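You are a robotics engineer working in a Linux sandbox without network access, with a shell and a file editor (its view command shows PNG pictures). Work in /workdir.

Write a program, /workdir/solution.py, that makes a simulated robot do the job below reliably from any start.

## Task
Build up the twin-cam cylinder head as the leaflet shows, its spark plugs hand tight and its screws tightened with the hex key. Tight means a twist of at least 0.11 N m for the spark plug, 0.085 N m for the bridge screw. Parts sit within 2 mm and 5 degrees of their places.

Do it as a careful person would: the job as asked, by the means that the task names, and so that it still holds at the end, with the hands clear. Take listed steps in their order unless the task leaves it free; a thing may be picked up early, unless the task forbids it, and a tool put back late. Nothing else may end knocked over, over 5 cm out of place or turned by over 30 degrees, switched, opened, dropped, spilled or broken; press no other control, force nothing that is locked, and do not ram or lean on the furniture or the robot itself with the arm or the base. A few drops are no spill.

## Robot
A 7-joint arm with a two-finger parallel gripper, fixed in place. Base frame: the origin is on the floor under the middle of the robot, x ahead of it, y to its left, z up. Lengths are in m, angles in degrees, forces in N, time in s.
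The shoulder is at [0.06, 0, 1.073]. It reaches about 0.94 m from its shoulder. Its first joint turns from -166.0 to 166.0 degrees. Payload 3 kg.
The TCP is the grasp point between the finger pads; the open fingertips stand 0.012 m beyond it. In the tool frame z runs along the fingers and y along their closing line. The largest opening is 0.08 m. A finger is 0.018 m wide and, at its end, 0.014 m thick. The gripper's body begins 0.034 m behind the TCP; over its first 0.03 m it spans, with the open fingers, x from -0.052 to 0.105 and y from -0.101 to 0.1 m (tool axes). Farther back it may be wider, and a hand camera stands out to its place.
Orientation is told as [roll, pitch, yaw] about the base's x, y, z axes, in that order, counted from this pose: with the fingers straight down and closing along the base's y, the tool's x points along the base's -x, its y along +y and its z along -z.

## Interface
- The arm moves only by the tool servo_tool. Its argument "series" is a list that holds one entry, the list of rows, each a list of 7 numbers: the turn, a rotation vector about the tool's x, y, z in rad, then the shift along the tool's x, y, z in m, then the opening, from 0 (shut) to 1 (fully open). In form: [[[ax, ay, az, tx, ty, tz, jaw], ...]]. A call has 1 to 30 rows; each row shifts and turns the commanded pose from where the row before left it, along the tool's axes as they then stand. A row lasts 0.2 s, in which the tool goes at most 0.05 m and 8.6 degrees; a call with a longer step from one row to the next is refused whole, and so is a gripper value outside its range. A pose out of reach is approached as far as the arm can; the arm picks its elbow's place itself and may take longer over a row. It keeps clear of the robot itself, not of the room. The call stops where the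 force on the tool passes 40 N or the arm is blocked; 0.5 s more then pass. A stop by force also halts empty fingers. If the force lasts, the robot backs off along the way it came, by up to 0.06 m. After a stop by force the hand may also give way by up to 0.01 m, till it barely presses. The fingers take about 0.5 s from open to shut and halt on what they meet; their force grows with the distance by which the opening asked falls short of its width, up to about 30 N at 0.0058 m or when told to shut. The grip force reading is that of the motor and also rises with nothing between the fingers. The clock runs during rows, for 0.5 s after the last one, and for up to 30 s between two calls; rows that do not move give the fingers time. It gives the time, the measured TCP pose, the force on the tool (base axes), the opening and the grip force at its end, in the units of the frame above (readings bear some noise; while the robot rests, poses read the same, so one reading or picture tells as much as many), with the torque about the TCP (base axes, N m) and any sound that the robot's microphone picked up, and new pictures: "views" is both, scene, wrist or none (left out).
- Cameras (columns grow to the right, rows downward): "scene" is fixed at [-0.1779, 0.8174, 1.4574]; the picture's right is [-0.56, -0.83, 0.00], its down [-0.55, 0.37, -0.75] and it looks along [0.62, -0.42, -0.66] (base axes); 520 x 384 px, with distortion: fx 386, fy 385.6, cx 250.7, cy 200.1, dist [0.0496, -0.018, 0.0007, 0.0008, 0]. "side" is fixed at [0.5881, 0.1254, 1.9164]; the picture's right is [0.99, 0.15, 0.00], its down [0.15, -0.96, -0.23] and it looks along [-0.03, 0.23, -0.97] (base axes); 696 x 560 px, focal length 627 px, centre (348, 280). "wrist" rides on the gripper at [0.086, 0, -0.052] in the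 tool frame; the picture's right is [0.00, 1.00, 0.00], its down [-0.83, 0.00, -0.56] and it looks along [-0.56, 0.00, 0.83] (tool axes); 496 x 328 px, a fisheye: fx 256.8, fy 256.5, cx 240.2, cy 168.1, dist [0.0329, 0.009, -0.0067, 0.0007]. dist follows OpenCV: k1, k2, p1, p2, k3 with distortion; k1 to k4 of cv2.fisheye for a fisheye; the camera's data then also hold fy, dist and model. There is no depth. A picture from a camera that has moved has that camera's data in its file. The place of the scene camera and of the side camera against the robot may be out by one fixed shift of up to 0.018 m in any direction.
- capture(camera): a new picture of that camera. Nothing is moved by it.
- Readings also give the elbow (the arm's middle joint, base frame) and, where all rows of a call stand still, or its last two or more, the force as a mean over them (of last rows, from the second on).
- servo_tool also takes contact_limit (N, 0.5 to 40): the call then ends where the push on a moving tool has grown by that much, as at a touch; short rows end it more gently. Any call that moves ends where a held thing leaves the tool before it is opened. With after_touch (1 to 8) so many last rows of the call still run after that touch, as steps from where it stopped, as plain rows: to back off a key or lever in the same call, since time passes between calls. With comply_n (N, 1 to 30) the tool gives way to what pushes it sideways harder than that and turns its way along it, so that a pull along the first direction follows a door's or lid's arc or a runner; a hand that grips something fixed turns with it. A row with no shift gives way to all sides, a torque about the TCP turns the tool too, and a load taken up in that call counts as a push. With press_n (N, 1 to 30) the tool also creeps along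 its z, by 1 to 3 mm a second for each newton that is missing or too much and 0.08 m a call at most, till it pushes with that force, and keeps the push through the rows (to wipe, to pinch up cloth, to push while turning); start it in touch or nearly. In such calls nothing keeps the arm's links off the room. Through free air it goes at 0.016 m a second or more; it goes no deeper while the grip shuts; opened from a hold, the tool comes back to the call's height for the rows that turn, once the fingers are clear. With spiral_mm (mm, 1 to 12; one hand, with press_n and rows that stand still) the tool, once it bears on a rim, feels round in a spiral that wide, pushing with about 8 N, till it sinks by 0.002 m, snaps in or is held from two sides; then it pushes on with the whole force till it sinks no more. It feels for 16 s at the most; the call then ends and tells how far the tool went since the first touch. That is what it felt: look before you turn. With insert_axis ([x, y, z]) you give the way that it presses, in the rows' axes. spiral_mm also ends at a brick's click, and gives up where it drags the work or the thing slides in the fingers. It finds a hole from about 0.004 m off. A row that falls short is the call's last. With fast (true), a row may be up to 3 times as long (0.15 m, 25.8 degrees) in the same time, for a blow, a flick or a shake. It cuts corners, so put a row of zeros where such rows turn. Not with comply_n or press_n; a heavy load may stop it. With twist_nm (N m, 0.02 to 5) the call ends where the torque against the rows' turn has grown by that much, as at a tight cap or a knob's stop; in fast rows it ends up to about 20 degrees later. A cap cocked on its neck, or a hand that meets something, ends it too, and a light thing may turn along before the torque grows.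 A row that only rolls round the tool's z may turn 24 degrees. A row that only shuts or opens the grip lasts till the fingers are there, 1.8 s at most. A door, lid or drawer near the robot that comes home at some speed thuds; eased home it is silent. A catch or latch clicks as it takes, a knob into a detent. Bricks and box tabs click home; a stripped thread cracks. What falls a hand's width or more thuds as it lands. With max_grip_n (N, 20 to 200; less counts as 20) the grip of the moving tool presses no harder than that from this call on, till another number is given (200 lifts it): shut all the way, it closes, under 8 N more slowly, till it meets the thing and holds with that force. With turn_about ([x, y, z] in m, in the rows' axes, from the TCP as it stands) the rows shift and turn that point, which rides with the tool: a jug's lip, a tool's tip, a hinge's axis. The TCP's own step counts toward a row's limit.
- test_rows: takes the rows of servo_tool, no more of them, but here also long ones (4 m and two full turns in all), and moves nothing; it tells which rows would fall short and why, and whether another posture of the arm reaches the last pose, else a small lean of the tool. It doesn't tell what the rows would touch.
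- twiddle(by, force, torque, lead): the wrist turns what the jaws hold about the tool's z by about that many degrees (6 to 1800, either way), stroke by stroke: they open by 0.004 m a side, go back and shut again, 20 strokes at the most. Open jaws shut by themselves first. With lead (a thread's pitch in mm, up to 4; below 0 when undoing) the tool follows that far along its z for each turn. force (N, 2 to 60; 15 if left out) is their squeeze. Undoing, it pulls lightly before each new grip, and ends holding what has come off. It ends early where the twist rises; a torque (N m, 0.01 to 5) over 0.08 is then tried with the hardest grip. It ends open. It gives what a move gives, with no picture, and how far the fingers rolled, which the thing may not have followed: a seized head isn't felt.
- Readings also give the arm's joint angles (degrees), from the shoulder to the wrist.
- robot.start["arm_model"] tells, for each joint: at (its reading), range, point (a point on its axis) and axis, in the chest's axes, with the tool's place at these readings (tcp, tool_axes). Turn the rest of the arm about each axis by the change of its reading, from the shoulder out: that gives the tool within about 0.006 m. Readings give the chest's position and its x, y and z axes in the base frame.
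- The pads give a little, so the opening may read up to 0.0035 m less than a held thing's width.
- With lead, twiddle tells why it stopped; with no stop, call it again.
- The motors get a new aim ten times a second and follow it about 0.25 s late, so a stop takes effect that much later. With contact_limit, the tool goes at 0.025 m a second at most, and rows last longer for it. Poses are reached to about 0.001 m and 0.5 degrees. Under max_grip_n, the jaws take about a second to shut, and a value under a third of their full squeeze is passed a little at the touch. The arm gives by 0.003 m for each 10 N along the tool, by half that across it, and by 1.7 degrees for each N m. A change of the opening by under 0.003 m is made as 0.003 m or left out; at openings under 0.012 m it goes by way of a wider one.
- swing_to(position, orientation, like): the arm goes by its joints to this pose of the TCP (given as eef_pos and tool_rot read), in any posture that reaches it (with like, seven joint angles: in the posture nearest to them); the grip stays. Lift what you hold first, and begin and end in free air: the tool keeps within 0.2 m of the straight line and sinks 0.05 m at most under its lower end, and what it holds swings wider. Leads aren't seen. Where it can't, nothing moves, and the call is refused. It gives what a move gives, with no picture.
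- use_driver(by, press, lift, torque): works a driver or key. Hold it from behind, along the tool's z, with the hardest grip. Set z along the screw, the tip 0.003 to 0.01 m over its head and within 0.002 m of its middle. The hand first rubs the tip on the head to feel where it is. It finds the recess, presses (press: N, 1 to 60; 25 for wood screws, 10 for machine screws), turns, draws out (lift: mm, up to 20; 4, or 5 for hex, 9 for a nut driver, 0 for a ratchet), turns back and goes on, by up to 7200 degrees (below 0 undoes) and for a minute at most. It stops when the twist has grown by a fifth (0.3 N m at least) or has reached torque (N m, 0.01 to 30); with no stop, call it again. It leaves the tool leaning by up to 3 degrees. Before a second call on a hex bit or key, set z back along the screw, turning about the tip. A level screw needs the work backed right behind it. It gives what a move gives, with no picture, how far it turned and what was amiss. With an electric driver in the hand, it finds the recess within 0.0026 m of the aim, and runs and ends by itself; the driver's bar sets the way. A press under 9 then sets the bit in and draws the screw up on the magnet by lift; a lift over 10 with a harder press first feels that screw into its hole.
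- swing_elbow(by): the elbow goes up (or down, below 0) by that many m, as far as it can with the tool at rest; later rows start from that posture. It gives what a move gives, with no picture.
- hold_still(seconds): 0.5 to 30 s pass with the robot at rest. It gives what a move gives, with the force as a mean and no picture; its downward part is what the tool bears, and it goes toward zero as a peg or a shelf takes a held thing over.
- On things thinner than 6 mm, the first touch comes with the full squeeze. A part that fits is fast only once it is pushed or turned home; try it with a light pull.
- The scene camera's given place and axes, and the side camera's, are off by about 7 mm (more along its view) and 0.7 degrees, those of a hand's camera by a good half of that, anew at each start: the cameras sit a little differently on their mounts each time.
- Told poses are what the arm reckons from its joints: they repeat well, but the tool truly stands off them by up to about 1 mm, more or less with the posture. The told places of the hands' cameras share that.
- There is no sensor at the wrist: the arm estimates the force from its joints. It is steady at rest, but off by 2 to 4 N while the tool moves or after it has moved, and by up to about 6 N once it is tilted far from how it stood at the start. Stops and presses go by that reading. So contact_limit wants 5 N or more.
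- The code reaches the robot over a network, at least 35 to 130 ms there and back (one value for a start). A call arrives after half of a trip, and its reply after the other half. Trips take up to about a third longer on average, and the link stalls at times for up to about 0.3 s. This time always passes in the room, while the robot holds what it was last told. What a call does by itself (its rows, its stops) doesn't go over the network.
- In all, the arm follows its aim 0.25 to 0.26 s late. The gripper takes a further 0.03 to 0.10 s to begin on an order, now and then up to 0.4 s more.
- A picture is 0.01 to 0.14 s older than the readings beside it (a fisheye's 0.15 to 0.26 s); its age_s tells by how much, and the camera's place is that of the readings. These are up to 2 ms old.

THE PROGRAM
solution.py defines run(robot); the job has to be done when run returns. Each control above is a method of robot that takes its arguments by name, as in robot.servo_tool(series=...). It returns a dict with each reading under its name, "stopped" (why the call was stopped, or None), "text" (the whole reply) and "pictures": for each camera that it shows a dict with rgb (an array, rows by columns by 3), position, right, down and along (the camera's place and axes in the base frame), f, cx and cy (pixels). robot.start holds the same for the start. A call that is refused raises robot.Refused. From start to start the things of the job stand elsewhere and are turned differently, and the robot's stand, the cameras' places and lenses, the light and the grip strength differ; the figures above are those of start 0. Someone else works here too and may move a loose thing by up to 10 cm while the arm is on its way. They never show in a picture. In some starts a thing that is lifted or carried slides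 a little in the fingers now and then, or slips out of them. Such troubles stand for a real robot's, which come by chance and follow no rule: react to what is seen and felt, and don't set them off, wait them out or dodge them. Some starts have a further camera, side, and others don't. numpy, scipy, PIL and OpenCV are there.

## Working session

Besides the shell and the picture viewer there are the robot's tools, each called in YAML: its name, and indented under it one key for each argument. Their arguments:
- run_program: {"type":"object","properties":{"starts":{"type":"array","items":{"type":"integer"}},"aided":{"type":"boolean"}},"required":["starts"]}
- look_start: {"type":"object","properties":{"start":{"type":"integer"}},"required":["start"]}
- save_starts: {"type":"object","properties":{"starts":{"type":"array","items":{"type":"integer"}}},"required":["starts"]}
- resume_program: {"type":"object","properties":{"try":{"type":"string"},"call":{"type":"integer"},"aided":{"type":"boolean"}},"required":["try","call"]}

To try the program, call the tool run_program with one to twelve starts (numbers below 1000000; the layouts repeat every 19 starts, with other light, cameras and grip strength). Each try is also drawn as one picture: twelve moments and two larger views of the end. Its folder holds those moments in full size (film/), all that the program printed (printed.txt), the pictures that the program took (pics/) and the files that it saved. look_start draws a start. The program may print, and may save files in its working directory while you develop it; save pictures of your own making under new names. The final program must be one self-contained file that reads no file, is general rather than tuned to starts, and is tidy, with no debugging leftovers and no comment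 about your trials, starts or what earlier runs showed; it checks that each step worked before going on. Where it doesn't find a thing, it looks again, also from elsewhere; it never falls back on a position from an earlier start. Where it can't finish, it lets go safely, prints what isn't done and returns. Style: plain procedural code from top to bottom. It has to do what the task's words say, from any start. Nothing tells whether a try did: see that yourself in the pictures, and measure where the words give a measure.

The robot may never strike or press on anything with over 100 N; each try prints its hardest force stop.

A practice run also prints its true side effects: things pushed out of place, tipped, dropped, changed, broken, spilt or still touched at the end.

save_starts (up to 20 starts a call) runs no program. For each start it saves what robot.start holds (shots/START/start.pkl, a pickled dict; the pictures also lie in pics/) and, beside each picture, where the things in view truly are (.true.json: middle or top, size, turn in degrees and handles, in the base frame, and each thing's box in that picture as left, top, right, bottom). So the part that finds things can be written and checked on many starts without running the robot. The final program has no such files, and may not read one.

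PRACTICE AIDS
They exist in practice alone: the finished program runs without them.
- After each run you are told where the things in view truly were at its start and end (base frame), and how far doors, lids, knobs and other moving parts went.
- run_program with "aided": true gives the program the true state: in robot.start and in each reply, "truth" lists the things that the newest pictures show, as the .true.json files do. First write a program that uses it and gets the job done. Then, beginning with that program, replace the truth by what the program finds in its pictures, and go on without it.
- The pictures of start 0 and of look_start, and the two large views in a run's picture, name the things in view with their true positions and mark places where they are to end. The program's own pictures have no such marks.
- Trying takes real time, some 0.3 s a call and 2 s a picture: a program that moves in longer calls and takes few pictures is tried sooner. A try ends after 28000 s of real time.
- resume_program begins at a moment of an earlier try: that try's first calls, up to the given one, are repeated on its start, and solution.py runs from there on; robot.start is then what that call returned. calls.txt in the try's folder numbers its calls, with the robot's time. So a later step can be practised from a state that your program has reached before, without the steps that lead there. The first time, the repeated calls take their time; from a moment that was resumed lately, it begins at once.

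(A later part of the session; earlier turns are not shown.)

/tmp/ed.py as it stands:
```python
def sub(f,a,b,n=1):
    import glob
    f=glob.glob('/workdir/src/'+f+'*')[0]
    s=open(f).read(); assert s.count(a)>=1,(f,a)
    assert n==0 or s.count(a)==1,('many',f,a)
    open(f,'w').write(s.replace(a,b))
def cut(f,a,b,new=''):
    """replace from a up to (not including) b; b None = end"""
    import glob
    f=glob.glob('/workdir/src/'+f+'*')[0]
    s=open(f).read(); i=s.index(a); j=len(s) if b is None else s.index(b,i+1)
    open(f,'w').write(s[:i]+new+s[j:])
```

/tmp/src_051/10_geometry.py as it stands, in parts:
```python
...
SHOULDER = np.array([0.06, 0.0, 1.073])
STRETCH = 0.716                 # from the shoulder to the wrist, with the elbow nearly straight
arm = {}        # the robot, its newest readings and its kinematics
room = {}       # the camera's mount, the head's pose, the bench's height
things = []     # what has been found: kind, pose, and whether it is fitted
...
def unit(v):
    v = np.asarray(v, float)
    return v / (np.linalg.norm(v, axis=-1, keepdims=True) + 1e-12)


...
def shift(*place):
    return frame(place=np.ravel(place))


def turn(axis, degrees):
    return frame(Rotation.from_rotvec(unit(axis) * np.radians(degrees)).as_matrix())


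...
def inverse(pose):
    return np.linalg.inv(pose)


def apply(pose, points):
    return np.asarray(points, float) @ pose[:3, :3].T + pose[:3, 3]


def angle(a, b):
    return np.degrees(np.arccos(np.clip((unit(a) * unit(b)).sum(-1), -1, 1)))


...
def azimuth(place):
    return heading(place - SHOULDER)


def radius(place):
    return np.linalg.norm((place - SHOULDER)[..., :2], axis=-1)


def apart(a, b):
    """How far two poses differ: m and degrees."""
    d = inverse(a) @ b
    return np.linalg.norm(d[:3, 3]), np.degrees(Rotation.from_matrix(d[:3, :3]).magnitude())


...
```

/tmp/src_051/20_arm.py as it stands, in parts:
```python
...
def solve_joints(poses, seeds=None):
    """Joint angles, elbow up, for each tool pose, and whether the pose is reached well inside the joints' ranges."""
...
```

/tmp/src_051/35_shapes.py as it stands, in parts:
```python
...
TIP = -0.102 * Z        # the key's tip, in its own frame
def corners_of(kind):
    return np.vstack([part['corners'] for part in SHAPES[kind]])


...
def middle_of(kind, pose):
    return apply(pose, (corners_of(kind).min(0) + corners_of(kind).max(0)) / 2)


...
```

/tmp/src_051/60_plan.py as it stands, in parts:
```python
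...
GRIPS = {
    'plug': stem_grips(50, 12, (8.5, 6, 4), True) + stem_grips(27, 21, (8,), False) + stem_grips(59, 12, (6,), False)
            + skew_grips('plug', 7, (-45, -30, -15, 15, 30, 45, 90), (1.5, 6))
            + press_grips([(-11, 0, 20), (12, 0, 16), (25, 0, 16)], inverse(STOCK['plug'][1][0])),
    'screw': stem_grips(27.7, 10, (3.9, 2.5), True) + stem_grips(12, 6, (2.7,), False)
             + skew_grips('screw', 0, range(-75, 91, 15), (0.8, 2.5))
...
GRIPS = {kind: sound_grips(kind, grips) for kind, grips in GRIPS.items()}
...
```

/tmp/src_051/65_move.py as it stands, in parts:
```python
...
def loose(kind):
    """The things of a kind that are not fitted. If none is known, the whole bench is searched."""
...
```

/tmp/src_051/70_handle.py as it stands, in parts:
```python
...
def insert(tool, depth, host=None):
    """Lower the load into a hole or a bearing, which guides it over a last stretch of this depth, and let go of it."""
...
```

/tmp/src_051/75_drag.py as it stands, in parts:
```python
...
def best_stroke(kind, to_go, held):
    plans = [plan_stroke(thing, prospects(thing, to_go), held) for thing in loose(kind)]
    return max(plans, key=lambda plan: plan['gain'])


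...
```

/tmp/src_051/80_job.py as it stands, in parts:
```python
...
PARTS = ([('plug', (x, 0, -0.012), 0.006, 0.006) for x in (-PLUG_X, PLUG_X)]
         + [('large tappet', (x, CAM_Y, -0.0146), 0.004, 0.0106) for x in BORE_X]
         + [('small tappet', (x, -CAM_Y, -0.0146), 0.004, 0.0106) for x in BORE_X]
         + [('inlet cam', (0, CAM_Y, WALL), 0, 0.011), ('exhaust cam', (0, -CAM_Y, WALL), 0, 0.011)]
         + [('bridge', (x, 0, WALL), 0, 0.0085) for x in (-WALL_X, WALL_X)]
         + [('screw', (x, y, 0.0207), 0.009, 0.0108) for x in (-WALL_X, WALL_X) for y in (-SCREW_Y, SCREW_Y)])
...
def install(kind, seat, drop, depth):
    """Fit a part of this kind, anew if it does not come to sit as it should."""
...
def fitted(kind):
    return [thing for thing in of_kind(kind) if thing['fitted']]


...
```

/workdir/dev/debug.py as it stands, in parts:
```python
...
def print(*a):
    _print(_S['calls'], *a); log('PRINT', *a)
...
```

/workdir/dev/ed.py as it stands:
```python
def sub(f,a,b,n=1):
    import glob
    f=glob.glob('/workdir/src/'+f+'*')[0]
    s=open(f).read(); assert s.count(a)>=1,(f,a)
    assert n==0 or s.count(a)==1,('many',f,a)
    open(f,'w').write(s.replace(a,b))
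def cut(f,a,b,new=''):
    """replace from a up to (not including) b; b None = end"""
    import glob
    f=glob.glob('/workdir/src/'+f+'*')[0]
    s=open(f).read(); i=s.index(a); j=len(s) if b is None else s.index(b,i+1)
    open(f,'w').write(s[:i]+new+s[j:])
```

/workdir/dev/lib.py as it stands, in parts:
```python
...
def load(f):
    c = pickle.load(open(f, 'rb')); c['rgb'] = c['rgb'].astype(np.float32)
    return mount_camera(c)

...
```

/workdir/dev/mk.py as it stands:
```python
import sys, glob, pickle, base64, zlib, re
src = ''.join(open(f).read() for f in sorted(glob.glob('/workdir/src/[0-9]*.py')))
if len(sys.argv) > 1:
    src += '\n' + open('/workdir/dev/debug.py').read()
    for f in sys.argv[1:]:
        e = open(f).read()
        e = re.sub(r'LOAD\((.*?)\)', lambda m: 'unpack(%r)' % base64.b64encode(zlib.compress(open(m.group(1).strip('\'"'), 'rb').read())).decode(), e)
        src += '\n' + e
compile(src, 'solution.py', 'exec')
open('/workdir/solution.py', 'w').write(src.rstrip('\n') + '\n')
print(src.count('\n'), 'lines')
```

```bash
cd /workdir; cat src/75_drag.py
```

```text
# ---------------------------------------------------------------- things that cannot be lifted where they lie

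def plan_drag(thing, to_go):
    """The first of up to three straight drags with the fingers that bring a thing to where it can be lifted."""
    kind, maps, points = thing['kind'], surroundings(thing), surface_of(thing['kind'])
    spacing = (0.015, 0.0055) if kind in RODS else (0.02, 0.02)         # what rolls is dragged nearly along its axis
    moves = [(a, b) for a in (-1, 0, 1) for b in (-1, 0, 1) if a or b and kind not in RODS]
    axes = turn(Z, heading(thing['pose'][:3, 2 if kind in RODS else 0]))[:3, :2] * spacing
    firm = relief(0.001, thing, kinds=set(SHAPES) - set(ROUND))         # small parts may be pushed aside, at a cost
    least = min(headroom(firm, thing['pose'][None], points)[0], 0) - 0.001
    lifting = np.where([grip['use'] <= CARRY for grip in GRIPS[kind]], to_go, np.inf)
    own, tools = grip_costs(kind, thing['pose'], ANY_USE, maps)
    costs, reached = {(0, 0): own}, {(0, 0): dict(cost=0)}
    for _ in range(3):
        lifts = []
        for cell, before in list(reached.items()):
            for a, b in moves:
                along = costs[cell]
                for n in range(1, 9):
                    last, end = (cell[0] + (n - 1) * a, cell[1] + (n - 1) * b), (cell[0] + n * a, cell[1] + n * b)
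                    if end not in costs:
                        pose = shift(axes @ end) @ thing['pose']
                        free, clear = (headroom(terrain, pose[None], points)[0] > least for terrain in (firm, maps[1]))
                        free &= inward(middle_of(kind, pose)) > -0.005
                        costs[end] = grip_costs(kind, pose, ANY_USE, maps, free)[0] + (0 if clear else 12)
                    along = np.maximum(along, costs[end])
                    if np.isinf(along.min()):
                        break
                    plan = dict(thing=thing, grip=GRIPS[kind][along.argmin()], tool=tools[along.argmin()],
                                step=shift(axes @ end))
                    plan = {**plan, **before, 'cost': before['cost'] + 6 + along.min() + 0.3 * n}
                    if plan['cost'] < reached.setdefault(end, plan)['cost']:
                        reached[end] = plan
                    barely = np.isinf(costs[last] + lifting).all()
                    lifts.append(dict(plan, cost=plan['cost'] + (costs[end] + lifting).min() + 4 * barely))
        best = min(lifts, key=lambda plan: plan['cost'], default=dict(cost=np.inf))
        if np.isfinite(best['cost']):
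            break
    return best


def drag(plan):
    thing, grip = plan['thing'], plan['grip']
    if not approach(thing, plan['tool'], grip['opening']):
        return
    start = arm['pose']
    if grip['use'] == PRESS:
        push_down(8, still(3) + rows_along([plan['step'] @ start], 0.006))
    else:
        set_jaws(0)
        send(rows_along([shift(0, 0, 0.002) @ plan['step'] @ start], 0.005), contact_limit=20)
        set_jaws(grip['opening'])
    thing['pose'] = shift(*(arm['pose'] - start)[:2, 3], 0) @ thing['pose']
    arm['failed'].append(start)
    rise(0.04, way_out(start))
    find_again(thing)


def carried_over(value, toll):
    """For each spot, the best of these values less the tolls on the way to it."""
    for n in range(160):
        neighbours = cv2.getStructuringElement((cv2.MORPH_CROSS, cv2.MORPH_RECT)[n % 2], (3, 3))
        value = np.maximum(value, cv2.dilate(value, neighbours) - toll)
    return value


def prospects(thing, to_go):
    """As a function of places: how easily a thing can be slid from there to a spot where the hand can take it."""
    kind, maps, places, gap = thing['kind'], surroundings(thing), apply(room['head'], SPOTS), gaps(thing, 0.001)
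    rest = max(STOCK[kind][1][kind in CAMS:], key=lambda rest: rest[2, :3] @ thing['pose'][2, :3])
    flat = turn(Z, heading((thing['pose'] @ inverse(rest))[:3, 0])) @ rest
    toll = 0.005 * (3 + 3 * (gap < 0.03) + 8 * (gap < 0.013) + 22 * (gap < 0.006) + 30 * (gap == 0)
                    + 600 * np.clip(radius(places) - 0.87, 0, 1) + 30 * (inward(places) < 0))
    away = np.linalg.norm((places - middle_of(kind, thing['pose']))[..., :2], axis=2)
    ease, value = carried_over(-9.0 * (away > 0.005), toll), np.full(gap.shape, -8.0)
    cells = 6 * np.argwhere(((inward(places) > 0.02) & (away > 0.04))[::6, ::6])
    for cell in sorted(map(tuple, cells), key=lambda cell: -ease[cell]):
        if ease[cell] < (value + ease).max():
            break
        pose = shift(places[cell]) @ flat
        if headroom(maps[8], pose[None], surface_of(kind))[0] > -0.003:
            value[cell] = max(-8, -0.05 * (grip_costs(kind, pose, (FIT, CARRY), maps)[0] + to_go).min())
    value = np.float32(carried_over(value, toll) + 9)
    return lambda places: sample(value, (apply(inverse(room['head']), places) - SPOTS[0, 0])[..., :2] / 0.005)


def shaft_is_clear(tips, turns, among):
    """Whether the key's shaft is clear of these things, for rows of places of its tip, each with a turn of the key."""
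    ring = np.array([(*point, 0.1) for point in [(0, 0), *circle(0.0036, 6)]])
    origins = tips[:, :, None] + (ring @ turns.transpose(0, 2, 1))[:, None]
    clear = np.ones(tips.shape[:2], bool)
    for thing in among:
        if np.linalg.norm(thing['pose'][:3, 3] - tips[0, 0]) < 0.14 + size_of(thing['kind']) / 2:
            ways = -turns[:, None, None, :, 2] @ thing['pose'][:3, :3]
            clear &= cast(SHAPES[thing['kind']], apply(inverse(thing['pose']), origins), ways)[0].min(2) > 0.1
    return clear


def walls_round(thing):
    """As a function of places: how far they are from what would stop a sliding thing, and the way that leads off it."""
    level, to_map = relief(0, thing)
    free = level < apply(thing['pose'], corners_of(thing['kind']))[:, 2].min() - room['bench'] + 0.004
    gap = np.subtract(*(cv2.distanceTransform(np.uint8(side), cv2.DIST_L2, 5) for side in (free, ~free)))
    field = np.float32(np.dstack([gap / 1000, unit(np.dstack(np.gradient(gap))) @ to_map[:2, :2]]))
    return lambda at: np.split(sample(field, 1000 * (at @ to_map[:2, :2].T + to_map[:2, 3])[..., ::-1]), [1], -1)


def pushed_ends(thing, tips):
    """Where the two ends of a thing are, step by step, as the key's tip goes along each of these level paths."""
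    middle, size, yaw = cv2.minAreaRect(np.float32(apply(thing['pose'], corners_of(thing['kind']))[:, :2]))
    thick, walls = 0.35 * min(size), walls_round(thing)
    along = turn(Z, yaw + 90 * (size[1] > size[0]))[:2, 0] * (max(size) / 2 - thick)
    ends, trail, step = np.tile([middle - along, middle + along], (len(tips), 1, 1)), [], tips[:, 1] - tips[:, 0]
    nearest, jammed = np.minimum(walls(ends)[0], thick), False
    for tip in tips.transpose(1, 0, 2):
        axis = ends[:, 1] - ends[:, 0]
        at = np.clip(((tip - ends[:, 0]) * axis).sum(1) / (axis ** 2).sum(1), 0, 1)[:, None]
        away = ends[:, 0] + at * axis - tip
        depth = np.maximum(0, thick + 0.0026 - np.linalg.norm(away, axis=1, keepdims=True))
        rub = step - unit(away) * (step * unit(away)).sum(1, keepdims=True)
        push = unit(away) * depth + unit(rub) * np.minimum(np.linalg.norm(rub, axis=1, keepdims=True), 0.4 * depth)
        jammed = jammed | (depth > 0.0035)
        ends = ends + (push * ~jammed)[:, None] * (np.stack([1 - at, at], 1) / ((1 - at) ** 2 + at ** 2)[:, None])
        gap, off_wall = walls(ends)
        ends = ends + off_wall * np.maximum(0, nearest - gap)
        ends = ends.mean(1, keepdims=True) + unit(ends[:, 1:] - ends[:, :1]) * np.linalg.norm(along) * [[-1], [1]]
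        trail.append(ends)
    return np.stack(trail, 1)


def plan_stroke(thing, value, held):
    """The best way to push a thing a little toward a better place with the tip of the key, which is held so."""
    kind, maps, best = thing['kind'], surroundings(loose('key')[0]), dict(gain=0.003)
    middle, floor = middle_of(kind, thing['pose']), apply(thing['pose'], corners_of(kind))[:, 2].min()
    others = [other for other in things if other is not thing and other['kind'] != 'key']
    ways, reach = circle(1, 24) @ room['head'][:2, :2].T, size_of(kind) / 2
    offsets, lengths = np.linspace(-reach, reach, 17), np.arange(-reach - 0.01, 0.03, 0.002)
    asides = (ways[:, ::-1] * [-1, 1])[:, None, None] * offsets[:, None, None]
    paths = (middle[:2] + ways[:, None, None] * lengths[:, None] + asides).reshape(-1, len(lengths), 2)
    ends = np.pad(pushed_ends(thing, paths), [(0, 0)] * 3 + [(0, 1)])
    values = (0.5 * value(ends.mean(2)) + 0.5 * value(ends).mean(2)).reshape(len(ways), len(offsets), -1)
    gains = values - values[..., :1]
    # The tip may pass a little to either side: a sure gain counts more than a likely one.
    sure, likely = minimum_filter1d(gains, 3, axis=1), uniform_filter1d(gains, 3, axis=1)
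    gains = np.maximum(sure, 0.2 * likely).reshape(len(paths), -1)
    paths = np.pad(paths, [(0, 0), (0, 0), (0, 1)], constant_values=floor + 0.0015)
    turns = np.array([(turn(Z, azimuth(middle) + yaw) @ turn(Y, lean))[:3, :3]
                      for lean in (0, 10, 20, 30, 42) for yaw in range(0, 360, 45 if lean else 360)])
    spins = np.array([turn(Z, spin) @ shift(-TIP) @ inverse(held) for spin in range(0, 360, 30)])
    for i in np.argsort(-gains.max(1)):
        if gains[i].max() < 1.2 * best['gain']:
            break
        tips = paths[i] + 0.0026 * np.hypot(turns[:, 0, 2], turns[:, 1, 2])[:, None, None] * Z
        free, off_it, strokes = shaft_is_clear(tips, turns, others), shaft_is_clear(tips, turns, [thing]), []
        for n in range(len(turns)):
            first = off_it[n].argmin() - 2
            room_for = np.append(free[n, first:], False).argmin()
            if first >= 0 and room_for > 3 and gains[i, first:first + room_for].max() > 1.2 * best['gain']:
                last = first + gains[i, first:first + room_for].argmax()
                strokes += [(last, [frame(turns[n], tips[n, j]) @ spin for j in (first, last)]) for spin in spins]
        if strokes:
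            tools = np.array([stroke[1] for stroke in strokes]).reshape(-1, 4, 4)
            costs = tool_costs(tools, np.full(len(tools), 0.0165), maps)
            for lift in (0, 0.01, 0.02, 0.03):      # the key comes and goes along its shaft
                keys = tools @ held @ shift(0, 0, lift)
                costs[headroom(maps[4], keys, SHAPES['key'][0]['corners']) < 0.003] = np.inf
                costs[headroom(maps[1], keys @ inverse(held), fingers(0.0185)) < 0.001] = np.inf
            nets = gains[i, [stroke[0] for stroke in strokes]] / (1 + costs.reshape(-1, 2).max(1) / 20)
            if nets.max() > best['gain']:
                last, tools = strokes[nets.argmax()]
                best = dict(gain=nets.max(), thing=thing, tools=tools, step=shift((ends[i, last] - ends[i, 0]).mean(0)))
    return best


def best_stroke(kind, to_go, held):
    plans = [plan_stroke(thing, prospects(thing, to_go), held) for thing in loose(kind)]
    return max(plans, key=lambda plan: plan['gain'])


def rake(kind, to_go):
    """Push a thing out with the key's tip, stroke by stroke, till the fingers can take it."""
    for grip in GRIPS['key'][:8:2]:
        if 'thing' in best_stroke(kind, to_go, inverse(grip['pose'])):
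            break
    else:
        for thing in loose(kind):
            find_again(thing)
        raise Trouble('the %s lies where neither the hand nor the key gets at it' % kind)
    aloft = fetch('key', room['head'] @ shift(0, 0, 0.26), (FIT, CARRY), [other is grip for other in GRIPS['key']])
    for _ in range(15):
        gauge_key(aloft)
        plan = best_stroke(kind, to_go, arm['held'])
        if 'thing' not in plan or apart(arm['held'], inverse(grip['pose']))[1] > 8:
            break
        (start, end), thing, back = plan['tools'], plan['thing'], shift(0.03 * (plan['tools'][0] @ arm['held'])[:3, 2])
        arm['aim'] = start
        travel(back @ start)
        make_room(start)
        if lower(start) < 0.003:
            send(rows_along([end], 0.002), contact_limit=15)
            thing['pose'] = plan['step'] @ thing['pose']
        else:
            arm['blocked'].append(start)
        arm['failed'].append(start)
        move(back @ arm['pose'])
        find_again(thing)
        if best_pick(loose(kind), to_go)['cost'] < 18:
            break
    put_aside()


def dislodge(candidates, to_go):
    plan = min((plan_drag(thing, to_go) for thing in candidates), key=lambda plan: plan['cost'])
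    if np.isfinite(plan['cost']):
        drag(plan)
    elif candidates[0]['kind'] == 'key':
        raise Lost('the key lies where the hand cannot get at it')
    else:
        rake(candidates[0]['kind'], to_go)
```

```bash
cd /workdir; export OMP_NUM_THREADS=1; W=170 dev/lg 051_start246 136 255 'forget\|best_pick\|look_round\|recover\|search\|gauge\|refit\|lower\|press_home' | cut -c1-150 | head -50; ls runs/051_start246/c0[12]*.pkl | tr '\n' ' ' | sed 's/runs.051_start246.c0//g; s/.pkl//g'; sed -n 1,148p src/60_plan.py
```

```text
 142 551 install large tappet <24.5 43.0 -14.6|0 0 1> 0.004 0.0106
 142 551 approach large tappet<-218.4 211.7 -81.8|0 0 1> <-218.9 210.3 -55.2|0.17 0.47 -0.87> 0.037 
 144 556 find_again large tappet<-218.4 211.7 -81.8|0 0 1>
 151 578 FOUND large tappet<-230.1 294.4 -82.1|0 0 1> 
 151 578 approach -> False 
 151 578 approach large tappet<-89.5 132.5 -81.8|0 0 1> <-90.0 132.7 -58.9|0.20 -0.07 -0.98> 0.04 
 157 596 grasp -> None grip(use 1 w 33) n39 open 30.0
 162 607 find_again large tappet<-280.0 -149.0 -79.2|0.01 0 1>
 168 624 FOUND large tappet<-280.0 -147.0 -81.9|0 0 1> 
 168 624 approach large tappet<-280.0 -147.0 -81.9|0 0 1> <-280.9 -147.4 -55.9|0.32 0.12 -0.94> 0.037 
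 174 636 grasp -> None grip(use 0 w 30) n5 open 29.2
 175 637 insert <23.5 43.2 15.5|0.34 -0.06 -0.94> 0.0106
 191 664 install large tappet <59.5 43.0 -14.6|0 0 1> 0.004 0.0106
 191 664 plan_drag -> {cost=inf} 
 191 664 rake large tappet ..
 191 664 plan_stroke -> {gain=0.5521 thing=large tappet<-230.1 294.4 -82.1|0 0 1> tools=[<-199.9 228.4 -0.8|-0.09 0.66 -0.74> <-248.2 215.4 -0.8|-0.09
 191 664 approach key<384.9 101.0 30.4|-0.01 0.01 1> <385.1 98.7 32.3|-0.07 0.79 -0.61> 0.08 
 197 691 grasp -> None grip(use 1 w 74) n24 open 73.9
 198 693 stow <181.3 -147.4 30.7|-0.56 0.57 -0.60>
 198 693 insert <181.3 -147.4 30.7|-0.56 0.57 -0.60> 0.011 block<274.6 -145.9 -82.1|0 0 1>
 208 718 insert <181.3 -147.6 30.9|-0.57 0.56 -0.60> 0.011
 222 748 approach key<187.3 -151.5 27.7|0.09 -0.06 0.99> <187.6 -151.7 30.7|-0.09 0.06 -0.99> 0.0235 
 228 762 grasp -> None grip(use 0 w 16) n0 open 17.0
 231 767 plan_stroke -> {gain=1.342 thing=large tappet<-230.1 294.4 -82.1|0 0 1> tools=[<-243.7 236.9 -0.9|-0.09 0.66 -0.75> <-196.9 209.9 -0.9|-0.09 
 235 787 find_again large tappet<-193.9 273.5 -82.1|0 0 1>
 241 802 FOUND large tappet<-203.7 295.7 -82.0|0 0 1> 
 243 808 plan_stroke -> {gain=0.1245 thing=large tappet<-203.7 295.7 -82.0|0 0 1> tools=[<-217.6 233.7 -0.9|-0.07 0.66 -0.75> <-198.5 222.7 -0.9|-0.07
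 247 832 find_again large tappet<-192.7 291.4 -82.0|0 0 1>
 253 845 FOUND large tappet<-189.5 296.7 -82.0|0 0 1> 
 255 852 plan_stroke -> {gain=0.003} 
 255 852 put_aside
 255 852 stow <179.6 -145.9 32.1|0 0 -1>
 255 852 insert <179.6 -145.9 32.1|0 0 -1> 0.011 block<274.6 -145.7 -81.9|0 0 1>
100 102 109 123 131 144 147 149 151 153 164 166 168 170 177 193 200 202 204 206 208 210 212 218 220 222 224 231 237 239 241 243 249 251 253 255 258 260 268 270 272 274 281 287 289 291 293 295 297 

# ---------------------------------------------------------------- room for the hand

MAP = np.array([0.8, 0.5])      # half the size of the height map, in the head's frame; a cell is 1 mm wide
PLAY = 0.0035                   # how far an open finger stands off the thing that it takes or leaves


def map_frame(slope):
    """Base frame to map. With a slope, the map is sheared: it shows the room for a hand that comes in aslant."""
    shear = np.eye(4)
    shear[:2, 2] = np.negative(slope)
    return shear @ shift(*MAP, DECK) @ inverse(room['head'])


def heights(thing, slope):
    """The cells of the height map that a thing covers, and its heights there over the bench."""
    key = thing['pose'].tobytes(), slope
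    if key not in thing.setdefault('mapped', {}):
        pose = map_frame(slope) @ thing['pose']
        corners = apply(pose, corners_of(thing['kind']))[:, :2]
        low, high = (np.clip(ends * 1000, 0, 2000 * MAP).astype(int)
                     for ends in (corners.min(0), corners.max(0) + 0.002))
        cells = np.mgrid[low[0]:high[0], low[1]:high[1], 1000:1001].transpose(1, 2, 3, 0)[:, :, 0] / 1000
        top = 1 - cast(SHAPES[thing['kind']], apply(inverse(pose), cells), -inverse(pose)[:3, 2])[0]
        thing['mapped'][key] = np.s_[low[0]:high[0], low[1]:high[1]], top
    return thing['mapped'][key]


def relief(margin, without=None, slope=(0, 0), kinds=tuple(SHAPES)):
    """The height map of all things of these kinds but one, each grown sideways by a margin."""
    level = np.zeros((2000 * MAP).astype(int), np.float32)
    for thing in things:
        if thing is not without and thing is not arm['load'] and thing['kind'] in kinds:
            cells, top = heights(thing, slope)
            level[cells] = np.maximum(level[cells], top)
    disc = cv2.getStructuringElement(cv2.MORPH_ELLIPSE, (int(2000 * margin) + 1,) * 2)
    return cv2.dilate(level, disc), map_frame(slope)


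def headroom(terrain, poses, points):
    """For each pose, the least height of its points over a height map."""
    level, poses = terrain[0], np.float32(terrain[1] @ poses)
    at = poses[:, :3, :3] @ np.float32(points).swapaxes(-1, -2) + poses[:, :3, 3:]
    rows, columns = (np.clip(at[:, i] * 1000 + 0.5, 0, level.shape[i] - 1).astype(np.int32) for i in (0, 1))
    return (at[:, 2] - level[rows, columns]).min(1)


def skin(low, high, step):
    """Points on the faces of a box that is given in mm."""
    axes = [np.linspace(a, b, int(np.ceil((b - a) / step)) + 1) for a, b in zip(low, high)]
    points = np.stack(np.meshgrid(*axes), -1).reshape(-1, 3)
    return points[((points == low) | (points == high)).any(1)] / 1000


FINGER = np.vstack([skin((-9, 0, -6), (9, 14.5, 12), 3.7), skin((-9, 6, -15), (9, 21, -9), 6),
                    skin((-9, 4, -34), (9, 26, -20), 7)])
BODY = np.array([((-20, -101, -68), (20, 101, -34)), ((-35, -101, -100), (35, 101, -75)),
                 ((-52, -22, -82), (-25, 22, -45)), ((30, -19, -100), (108, 19, -66)),
                 ((56, -19, -60), (103, 19, -58)), ((74, -19, -52), (96, 19, -49)),
                 ((-42, -101, -165), (42, 45, -103)), ((-20, 45, -130), (20, 101, -103)),
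                 ((-45, -45, -260), (45, 45, -170))])
PALM = np.vstack([skin(*ends, step) for ends, step in zip(BODY, (10, 14, 10, 13, 10, 10, 19, 19, 23))])
BALL = np.array([(x, y, -np.sqrt(0.058 ** 2 - x * x - y * y))
                 for x, y, _ in grid(0.056, 0.056, 0.016).reshape(-1, 3) if np.hypot(x, y) < 0.058])


def fingers(opening):
    return np.vstack([(FINGER + opening / 2 * Y) * [1, side, 1] for side in (-1, 1)])


def arm_headroom(terrain, joints):
    """The same for the arm's wrist and forearm, whose shell bulges to one side."""
    _, axes, points = chain(joints)
    balls = [points[:, 5] + back * (points[:, 3] - points[:, 5]) + aside * axes[:, 5] for back, aside in
             ((0, -0.005), (0, 0.04), (0, 0.075), (0.15, 0.07), (0.3, 0.07), (0.2, 0), (0.4, 0), (0.7, 0), (1, 0))]
    shell = np.concatenate([ball[:, None] + BALL for ball in balls], 1)
    return headroom(terrain, np.tile(np.eye(4), (len(joints), 1, 1)), shell)


def strain(joints):
    """Grows from zero as a posture comes near the ends of the joints' ranges, or two pairs of axes line up at once."""
    low, high = np.array(arm['model']['range']).T
    low[3] = 18
    return ((np.clip(1 - np.minimum(joints - low, high - joints) / 25, 0, 1) ** 2).sum(1)
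            + np.clip(1 - np.hypot(joints[:, 1], joints[:, 5]) / 25, 0, 1))


def surroundings(thing, slope=(0, 0)):
    """Height maps without a thing, grown by several margins in mm."""
    return {margin: relief(margin / 1000, thing, slope) for margin in (1, 4, 8, 13)}


def times_among(tools, tried):
    """For each of these tool poses, how many of the tried ones are much the same."""
    return sum((np.linalg.norm(tools[:, :3, 3] - tool[:3, 3], axis=1) < 0.02)
               & (np.abs(tools - tool).max((1, 2)) < 0.3) for tool in tried)


def tool_costs(tools, openings, maps):
    """How awkward each of these tool poses is; infinity where the hand has no room or the arm does not reach."""
    cost = (angle(tools[:, :3, 2], -Z) / 35) ** 2 + 4 * np.abs(tools[:, 2, 1])
    good = (tools[:, 2, 2] < -0.45) & (np.abs(tools[:, 2, 1]) < 0.72)
    for opening in np.unique(openings[good]):
        some = np.flatnonzero(good & (openings == opening))
        good[some] = headroom(maps[1], tools[some], fingers(opening)) > 0.0004
        some = some[good[some]]
        cost[some] += sum(weight * (headroom(maps[margin], tools[some], fingers(opening)) < 0)
                          for margin, weight in ((4, 1.5), (8, 0.5)))
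    good[good] = headroom(maps[4], tools[good], PALM) > 0.002
    if good.any():
        joints, reached = solve_joints(tools[good])
        spare = arm_headroom(maps[8], joints)
        cost[good] += (4 * strain(joints) + np.clip(2 - headroom(maps[13], tools[good], PALM) / 0.004, 0, 2)
                       + np.clip(2 - spare / 0.025, 0, 2))
        good[good] = reached & (spare > 0.01)
    good &= times_among(tools, arm['blocked']) < 2
    return np.where(good, cost + 6 * times_among(tools, arm['failed']), np.inf)


# ---------------------------------------------------------------- ways to hold things
# A grip is the tool's pose in the thing's frame, the thing's width there, a cost, and what it is good for:
# to fit the thing into its place, to carry it, to drag it between the fingers, or to press on it with shut fingers.

FIT, CARRY, DRAG, PRESS = ANY_USE = 0, 1, 2, 3


def grip(middle, closing, pointing, width, cost, use, within=np.eye(4)):
    """The pads' middle lies at a point given in mm. The hand may take it either way round."""
    axes = np.array([np.cross(closing, pointing), closing, pointing]).T
    pose = frame(axes, np.array(middle) / 1000) @ shift(0, 0, -0.003)
    return [dict(pose=within @ pose @ turn(Z, half), width=width / 1000, cost=cost, use=use,
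                 opening=0.0 if use == PRESS else min(width / 1000 + 2 * PLAY, 0.08)) for half in (0, 180)]


def slanted(degrees, toward=X):
    """Down the z axis, leaning toward another axis."""
    return np.sin(np.radians(degrees)) * toward - np.cos(np.radians(degrees)) * Z


def corner(degrees):
    """How far a pad reaches beyond its middle, in mm, when the hand leans by this much."""
    return 9 * (abs(np.sin(np.radians(degrees))) + abs(np.cos(np.radians(degrees))))


SLANTS = 0, -15, 15, -30, 30, -43, 43
```

```bash
cd /workdir; export OMP_NUM_THREADS=1 OPENBLAS_NUM_THREADS=1; python3 - <<'E'
import sys; sys.path.insert(0,'dev')
from ed import *
sub('75', '''    middle, floor = middle_of(kind, thing['pose']), apply(thing['pose'], corners_of(kind))[:, 2].min()
''', '''    middle, levels = middle_of(kind, thing['pose']), apply(thing['pose'], corners_of(kind))[:, 2]
''')
sub('75', "np.arange(-reach - 0.01, 0.03, 0.002)", "np.arange(-reach - 0.02, 0.03, 0.002)")
sub('75', '''constant_values=floor + 0.0015)
    turns = np.array([(turn(Z, azimuth(middle) + yaw) @ turn(Y, lean))[:3, :3]
                      for lean in (0, 10, 20, 30, 42) for yaw in range(0, 360, 45 if lean else 360)])
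''', '''constant_values=levels.min() + 0.0015)
    slants = [(yaw, lean, 0) for lean in (0, 10, 20, 30, 42) for yaw in range(0, 360, 45 if lean else 360)]
    slants += [(180, lean, share * np.ptp(levels) - 0.003)        # at arm's length, the key hooks over a thing's top
               for lean, share in ((35, 0.5), (45, 0.5), (52, 0.3), (40, 0.75), (50, 0.75))]
    turns = np.array([(turn(Z, azimuth(middle) + yaw) @ turn(Y, lean))[:3, :3] for yaw, lean, _ in slants])
    rises = np.array([max(height, 0) + 0.0026 * np.sin(np.radians(lean)) for _, lean, height in slants])
''')
sub('75', "tips = paths[i] + 0.0026 * np.hypot(turns[:, 0, 2], turns[:, 1, 2])[:, None, None] * Z", "tips = paths[i] + rises[:, None, None] * Z")
E
cat > dev/t324.py <<'E'
import sys,time; sys.path.insert(0,'/workdir/dev')
from lib import *
a,r,t,n=pickle.load(open('/workdir/runs/051_start246/cp_191.pkl','rb')); arm.update(a); room.update(r); things[:]=t
print(STRETCH)
held=inverse(GRIPS['key'][0]['pose'])
for lean in (30,35,40,45,50,55,60):
    rs=np.arange(0.9,1.02,0.002)
    best=0
    for spin in range(0,360,90):
        tools=np.array([shift(0.06+r,0,room['bench']+0.018)@turn(Z,180)@turn(Y,lean)@turn(Z,spin)@shift(-TIP)@inverse(held) for r in rs])
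        ok=solve_joints(tools)[1]
        if ok.any(): best=max(best,rs[ok].max())
    print(lean,best)
kind='large tappet'
thing=loose(kind)[0]; p0=thing['pose']
to_go=np.zeros(len(GRIPS[kind]))
for d in (-0.04,-0.02,0,0.006,0.012):
    thing['pose']=shift(d*unit((p0[:3,3]-SHOULDER)*[1,1,0]))@p0
    t0=time.time(); pl=best_stroke(kind,to_go,held)
    print('r %.3f'%radius(thing['pose'][:3,3]),'gain %.2f'%pl['gain'],'%.0fs'%(time.time()-t0), *(['tip %s lean %.0f'%((apply(T@held,TIP)-thing['pose'][:3,3]).round(3),angle((T@held)[:3,2],Z)) for T in pl['tools']]+[pl['step'][:3,3].round(3)] if 'thing' in pl else []))
E
ls runs/051_start246/cp_19*; python3 dev/t324.py
```

```text
runs/051_start246/cp_191.pkl
0.716
30 0.9460000000000001
35 0.9620000000000001
40 0.9740000000000001
45 0.9840000000000001
50 0.9900000000000001
55 0.9940000000000001
60 0.9920000000000001
r 0.913 gain 0.69 1s tip [0.031 0.    0.012] lean 35 tip [-0.029 -0.     0.012] lean 35 [-0.042 -0.     0.   ]
r 0.933 gain 1.65 1s tip [0.027 0.    0.018] lean 40 tip [-0.029 -0.     0.018] lean 40 [-0.042 -0.     0.   ]
r 0.953 gain 2.35 1s tip [0.029 0.    0.018] lean 50 tip [-0.029 -0.     0.018] lean 50 [-0.042 -0.     0.   ]
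r 0.959 gain 2.34 2s tip [0.029 0.    0.018] lean 50 tip [-0.029 -0.     0.018] lean 50 [-0.042 -0.     0.   ]
r 0.965 gain 2.03 2s tip [0.025 0.015 0.018] lean 50 tip [-0.025 -0.015  0.018] lean 50 [-0.036 -0.021  0.   ]
```

```bash
cd /workdir; cat > dev/r.py <<'E'
CP = LOAD('/workdir/runs/051_start246/cp_191.pkl')
check_camshafts = lambda: None
def build():
    for kind, spot, drop, depth in PARTS[:6]:
        seat = room['head'] @ shift(spot)
        if not any(apart(thing['pose'], seat)[0] < 0.005 for thing in fitted(kind)):
            install(kind, seat, drop, depth)
report = lambda: None
E
python3 dev/mk.py dev/r.py
```

```text
2579 lines
```

resume_program:
  try: "051_start246"
  call: 191

```text
start 246: the program ran to its end; ended at 971 s after 130 calls; force stops 0; side effects: none; picture: runs/052_start246/film.png
truly, at the start (base frame, m): large tappet middle [0.921, 0.118, 0.752], turned 145.0 degrees; large tappet middle [0.576, -0.002, 0.752], turned 156.0 degrees; large tappet middle [0.584, 0.168, 0.752], turned 69.0 degrees; large tappet middle [0.842, -0.01, 0.752], turned -91.0 degrees; small tappet middle [0.492, 0.157, 0.752], turned 54.0 degrees; small tappet middle [0.589, 0.114, 0.752], turned 85.0 degrees; small tappet middle [0.492, -0.016, 0.752], turned -83.0 degrees; small tappet middle [0.499, 0.271, 0.752], turned -91.0 degrees; inlet camshaft middle [0.69, 0.188, 0.776], turned -90.0 degrees; exhaust camshaft middle [0.58, 0.339, 0.758], turned -80.0 degrees; bearing bridge middle [0.744, -0.281, 0.749], turned 88.0 degrees; bearing bridge middle [0.56, -0.162, 0.749], turned 156.0 degrees; spark plug middle [0.481, -0.331, 0.75], turned -25.0 degrees; spark plug middle [0.545, -0.557, 0.75], turned -141.0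 degrees; bridge screw middle [0.725, -0.382, 0.744], turned -34.0 degrees; bridge screw middle [0.497, -0.448, 0.744], turned -167.0 degrees
truly, at the end (base frame, m): large tappet middle [0.753, -0.16, 0.819], turned -132.0 degrees; large tappet middle [0.753, -0.076, 0.819], turned -33.0 degrees; large tappet middle [0.753, -0.041, 0.819], turned 30.0 degrees; large tappet middle [0.753, -0.125, 0.819], turned -1.0 degrees; small tappet middle [0.492, 0.157, 0.752], turned 54.0 degrees; small tappet middle [0.589, 0.114, 0.752], turned 85.0 degrees; small tappet middle [0.492, -0.016, 0.752], turned -83.0 degrees; small tappet middle [0.499, 0.271, 0.752], turned -91.0 degrees; inlet camshaft middle [0.69, 0.188, 0.776], turned -90.0 degrees; exhaust camshaft middle [0.58, 0.339, 0.758], turned -80.0 degrees; bearing bridge middle [0.744, -0.281, 0.749], turned 88.0 degrees; bearing bridge middle [0.56, -0.162, 0.749], turned 156.0 degrees; spark plug middle [0.71, -0.058, 0.848], turned 120.0 degrees; spark plug middle [0.71, -0.142, 0.848], turned 171.0 degrees; bridge screw middle [0.725, -0.382, 0.744], turned -34.0 degrees; bridge screw middle [0.497, -0.448, 0.744], turned -167.0 degrees
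321 end t=971 cpu=30
```

```bash
cd /workdir; W=140 dev/lg 052_start246 228 321 'forget\|best_pick\|look_round\|recover\|search\|gauge\|refit\|lower\|press_home\|insert' | head -30; for r in 238 240 241; do grep -h "40 N\|passed" runs/051_start$r/all.txt | cut -c1-330 | head -2; done
```

```text
 231 759 grasp -> None grip(use 0 w 16) n0 open 17.0
 234 764 plan_stroke -> {gain=2.344 thing=large tappet<-230.1 294.4 -82.1|0 0 1> tools=[<-219.7 245.5 3.6|-0.10 0.75 -0.65> <-219.7 187.5 3.
 238 782 find_again large tappet<-229.8 252.4 -82.1|0 0 1>
 245 798 FOUND large tappet<-239.0 248.8 -82.1|0 0 1> 
 247 805 plan_stroke -> {gain=0.5685 thing=large tappet<-239.0 248.8 -82.1|0 0 1> tools=[<-230.3 221.0 15.2|-0.07 0.51 -0.86> <-230.3 161.0 
 251 822 find_again large tappet<-239.2 206.8 -82.1|0 0 1>
 257 837 FOUND large tappet<-254.8 204.6 -82.1|0 0 1> 
 257 837 put_aside
 257 837 stow <179.5 -146.0 31.9|0 0 -1>
 275 877 approach large tappet<-254.8 204.6 -82.1|0 0 1> <-255.1 203.2 -55.5|0.09 0.49 -0.87> 0.037 
 281 892 grasp -> None grip(use 0 w 30) n6 open 29.2
 296 916 return_key
 296 916 approach key<172.6 -158.3 27.5|-0.06 -0.13 0.99> <173.9 -160.1 29.6|-0.42 0.59 -0.69> 0.08 
 302 929 grasp -> None grip(use 1 w 74) n20 open 73.9
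 303 930 stow <385.3 99.2 32.4|-0.06 0.68 -0.73>
 320 967 wind_up
 321 971 PRINT end t=971 cpu=30
252 servo_tool 816.8 <24.2 -43.1 12.5|-0.00 -0.01 -1.00> rot [  0.   -0.3 180. ] F [ 0.5 -0.5  0.6] T [0.12, -0.05, -0.02] open 24.8 g 44.2 J [ -40   36   29  110  -26   40 -175] {'press_n': 10, 'insert_axis': [0.0017453283690403146, -0.005235955856592642, 0.9999847691815872], 'spiral_mm': 4} 8 the tool went since the first touc
313 servo_tool 925.2 <55.7 -40.2 23.7|-0.20 0.17 -0.97> rot [  0.  -14.9  94.9] F [-0.1 -0.5 -0.2] T [0.18, 0.0, 0.04] open 0.0 g 0.1 J [ 12  26  20 124  11  25 -74] {'contact_limit': 8} 10 stopped in row 10: force passed its limit at 40 N (the readings are from after the stop); the commanded pose is now the measured one
231 servo_tool 729.9 <-24.1 -43.4 15.1|-0.34 0.06 -0.94> rot [ -0.1  19.9 -55.2] F [-1.1  1.3  0.6] T [-0.19, 0.08, -0.14] open 29.0 g 0.0 J [ 28  15  10 140  37  30  60] {} 3 stopped in row 1: force passed its limit at 40 N (the readings are from after the stop); the commanded pose is now the measured one
```

```bash
cd /workdir; export OMP_NUM_THREADS=1 OPENBLAS_NUM_THREADS=1; cat > dev/t325.py <<'E'
import sys,time; sys.path.insert(0,'/workdir/dev')
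from lib import *
R={}
for d in sorted(glob.glob('/workdir/runs/0[45][041]_start*')):
    cps=sorted(glob.glob(d+'/cp_*.pkl'),key=lambda s:int(s.split('_')[-1][:-4]))
    for f in cps:
        a,r,t,n=pickle.load(open(f,'rb'))
        if 'spread' in r:
            for x in t: R.setdefault(x['kind'],[]).append(radius(middle_of(x['kind'],x['pose'])))
            break
for k,v in R.items(): print(k,np.percentile(v,[0,5,50,90,97,100]).round(2))
E
python3 dev/t325.py; cat dev/fake.py | head -120
```

```text
head [0.45 0.51 0.62 0.67 0.68 0.73]
leaflet [0.72 0.79 0.91 0.97 0.98 1.03]
key [0.51 0.51 0.8  0.88 0.89 0.9 ]
inlet cam [0.43 0.47 0.63 0.76 0.78 0.78]
exhaust cam [0.58 0.6  0.74 0.83 0.86 0.86]
block [0.27 0.34 0.58 0.64 0.65 0.69]
rack [0.56 0.59 0.69 0.8  0.82 0.82]
bridge [0.38 0.44 0.69 0.8  0.82 0.87]
plug [0.34 0.39 0.57 0.79 0.86 0.87]
large tappet [0.27 0.36 0.56 0.77 0.86 0.87]
small tappet [0.33 0.39 0.52 0.75 0.79 0.85]
screw [0.28 0.35 0.62 0.75 0.79 0.87]
stand [0.51 0.51 0.8  0.88 0.89 0.9 ]
# offline dry run of the job's logic with perfect perception
from t50 import *
import t50, lib, os, traceback
G=lib.__dict__
def hs(p):
    h=inverse(room['head'])@p; return '(%d,%d,%d|%.1f %.1f %.1f)'%(*(h[:3,3]*1000),*h[:3,2])
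OUT=[]
def say(*a): OUT.append(' '.join(map(str,a)))
def fsend(rows,**o):
    P=arm['pose']; tr=[]
    for r in rows:
        P=P@frame(place=r[3:6])@nudge([0,0,0,*r[:3]]); tr.append(P)
    j,ok=solve_joints([P],[arm['joints']])
    if not ok[0]:
        j,ok=solve_joints([P])
        if not ok[0]:
            miss=np.linalg.norm(chain(j)[0][0,:3,3]-P[:3,3])
            if miss>0.006: say('UNREACH%.0f'%(miss*1000),hs(P),[f.name for f in traceback.extract_stack()[-5:-1]])
    arm.update(pose=P,joints=j[0],opening=max(arm['jaw']*0.08,arm['width'] if arm['load'] else 0))
    return dict(stopped=None)
def fcall(name,**k):
    if name in('twiddle','use_driver'):
        if name=='use_driver': arm['pose']=shift(0,0,-0.0117)@arm['pose']
        return dict(stopped='twist')
    if name=='swing_elbow': arm['joints']=solve_joints([arm['pose']])[0][0]
    say(name); return dict(stopped=None)
def fgrasp(thing,n):
    g=GRIPS[thing['kind']][n]; arm.update(load=thing,grip=g,number=n,held=inverse(g['pose']),width=g['width'],opening=g['width'],jaw=0)
    say(thing['kind'][:3]+('' if g['use']==FIT else '~'))
def flower(goal,limit=6):
    fsend(rows_along([goal])); return 0.003-0.003*(limit==6)+arm['pose'][2,3]-goal[2,3] if limit!=6 else 0.0
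def ffind(thing):
    k=thing['kind']
    if k in TAPPETS+RODS:
        m=middle_of(k,thing['pose']); a=thing['pose'][:3,2]
        if k in TAPPETS: thing['pose']=shift(*m[:2],room['bench'])@frame(room['head'][:3,:3])
        if k in RODS and m[2]<room['bench']+0.014 and lies_flat(thing): thing['pose']=shift(*m[:2],room['bench'])@turn(Z,heading(a))@STOCK[k][1][0]
def wrapf(name,f):
    o=G[name]
    def g(*a):
        f(*a); return o(*a)
    G[name]=g
G.update(send=fsend,call=fcall,look=lambda *a:None,refit=lambda *a,**k:1.0,gauge=lambda c:0.0,grasp=fgrasp,lower=flower,find_again=ffind,locate=lambda *a:1.0,shown=lambda *a:1.0,
         sits=lambda t,s:True,gauge_roll=lambda t,s,c:(G['pictures_of'](apply(s,-0.112*X),0.14,1,s[:3,:3]@(1,0,-0.6)),0.0)[1],fit_roll=lambda *a:0,is_seated=lambda *a:True,print=lambda *a:say('PRINT',*a))
wrapf('drag',lambda p:say('DRAG%d'%p['grip']['use'],p['thing']['kind'],hf(middle_of(p['thing']['kind'],p['thing']['pose']))[:2],(room['head'][:3,:3].T@p['step'][:3,3]*1000).round()[:2],round(p['cost'])))
wrapf('rake',lambda k,_:say('RAKE',k,[hf(middle_of(k,t['pose']))[:2] for t in loose(k)]))
wrapf('stow',lambda t:say('stow'))
wrapf('set_down',lambda t:say('down',hf(t[:3,3])[:2]))
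wrapf('pick_up',lambda p:say('ASLANT') if abs(p['way'][:2]).max()>0.1 else 0)
_bs=G['best_stroke']
def bs(k,g,h):
    p=_bs(k,g,h)
    if arm['load'] and arm['load']['kind']=='key': say('s%.2f'%p['gain'])
    return p
G['best_stroke']=bs
_pd=G['plan_drag']
def pd(*a):
    t0=time.time(); p=_pd(*a); say('(%.0fs)'%(time.time()-t0)); return p
G['plan_drag']=pd
SRC={0:'027_start0',1:'026_start20',2:'027_start2',3:'027_start22',4:'027_start23',5:'027_start24',6:'027_start25',7:'027_start26',8:'027_start27',9:'027_start28',10:'026_start29',11:'027_start30',12:'027_start31',14:'027_start14'}
def first_cp(run): return min(n for n in (int(x.split('_')[-1][:-4]) for x in glob.glob('/workdir/runs/'+run+'/cp_*.pkl')) if n>30)
for d in sorted(glob.glob('/workdir/runs/0[23]*')):
    if int(d.split('/')[-1][:3])>=28 and len(glob.glob(d+'/cp_*.pkl'))>5 and os.path.exists(d+'/cp_0.pkl'): SRC[int(d.split('start')[-1])%19]=d.split('/')[-1]
if __name__=='__main__':
  for l in sys.argv[1:]:
    run=l if '_' in l else SRC.get(int(l))
    if run: cp(run,first_cp(run))
    else:
        cp(SRC[0],first_cp(SRC[0])); m=room['mount']; r,t=pickle.load(open(f'/workdir/dev/det/{l}.pkl','rb')); room.update(r); things[:]=t
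        for x in things: x.pop('mapped',None)
        if not of_kind('key'): print(l,'no key'); continue
        room['key yaw']=heading(of_kind('key')[0]['pose'][:3,0]); room['spread']=apply(inverse(room['head']),[middle_of(x['kind'],x['pose']) for x in things])[:,:2]
        arm['pose']=posture(room['head'][:3,3]+0.2*Z,0)
    if run=='027_start25': t=near('screw',(72,-85)); t['pose']=shift(room['head'][:3,:3]@[0.001,-0.001,0.0038])@t['pose']
    t0=time.time(); OUT.clear(); arm['width']=0
    try: G['build'](); G['return_key'](); G['check_camshafts'](); G['wind_up'](); G['report']()
    except (Lost,Trouble) as e: say('LOST',e)
    except Exception: say(traceback.format_exc())
    print(l,round(time.time()-t0),'s:',' '.join(OUT),flush=True)
```

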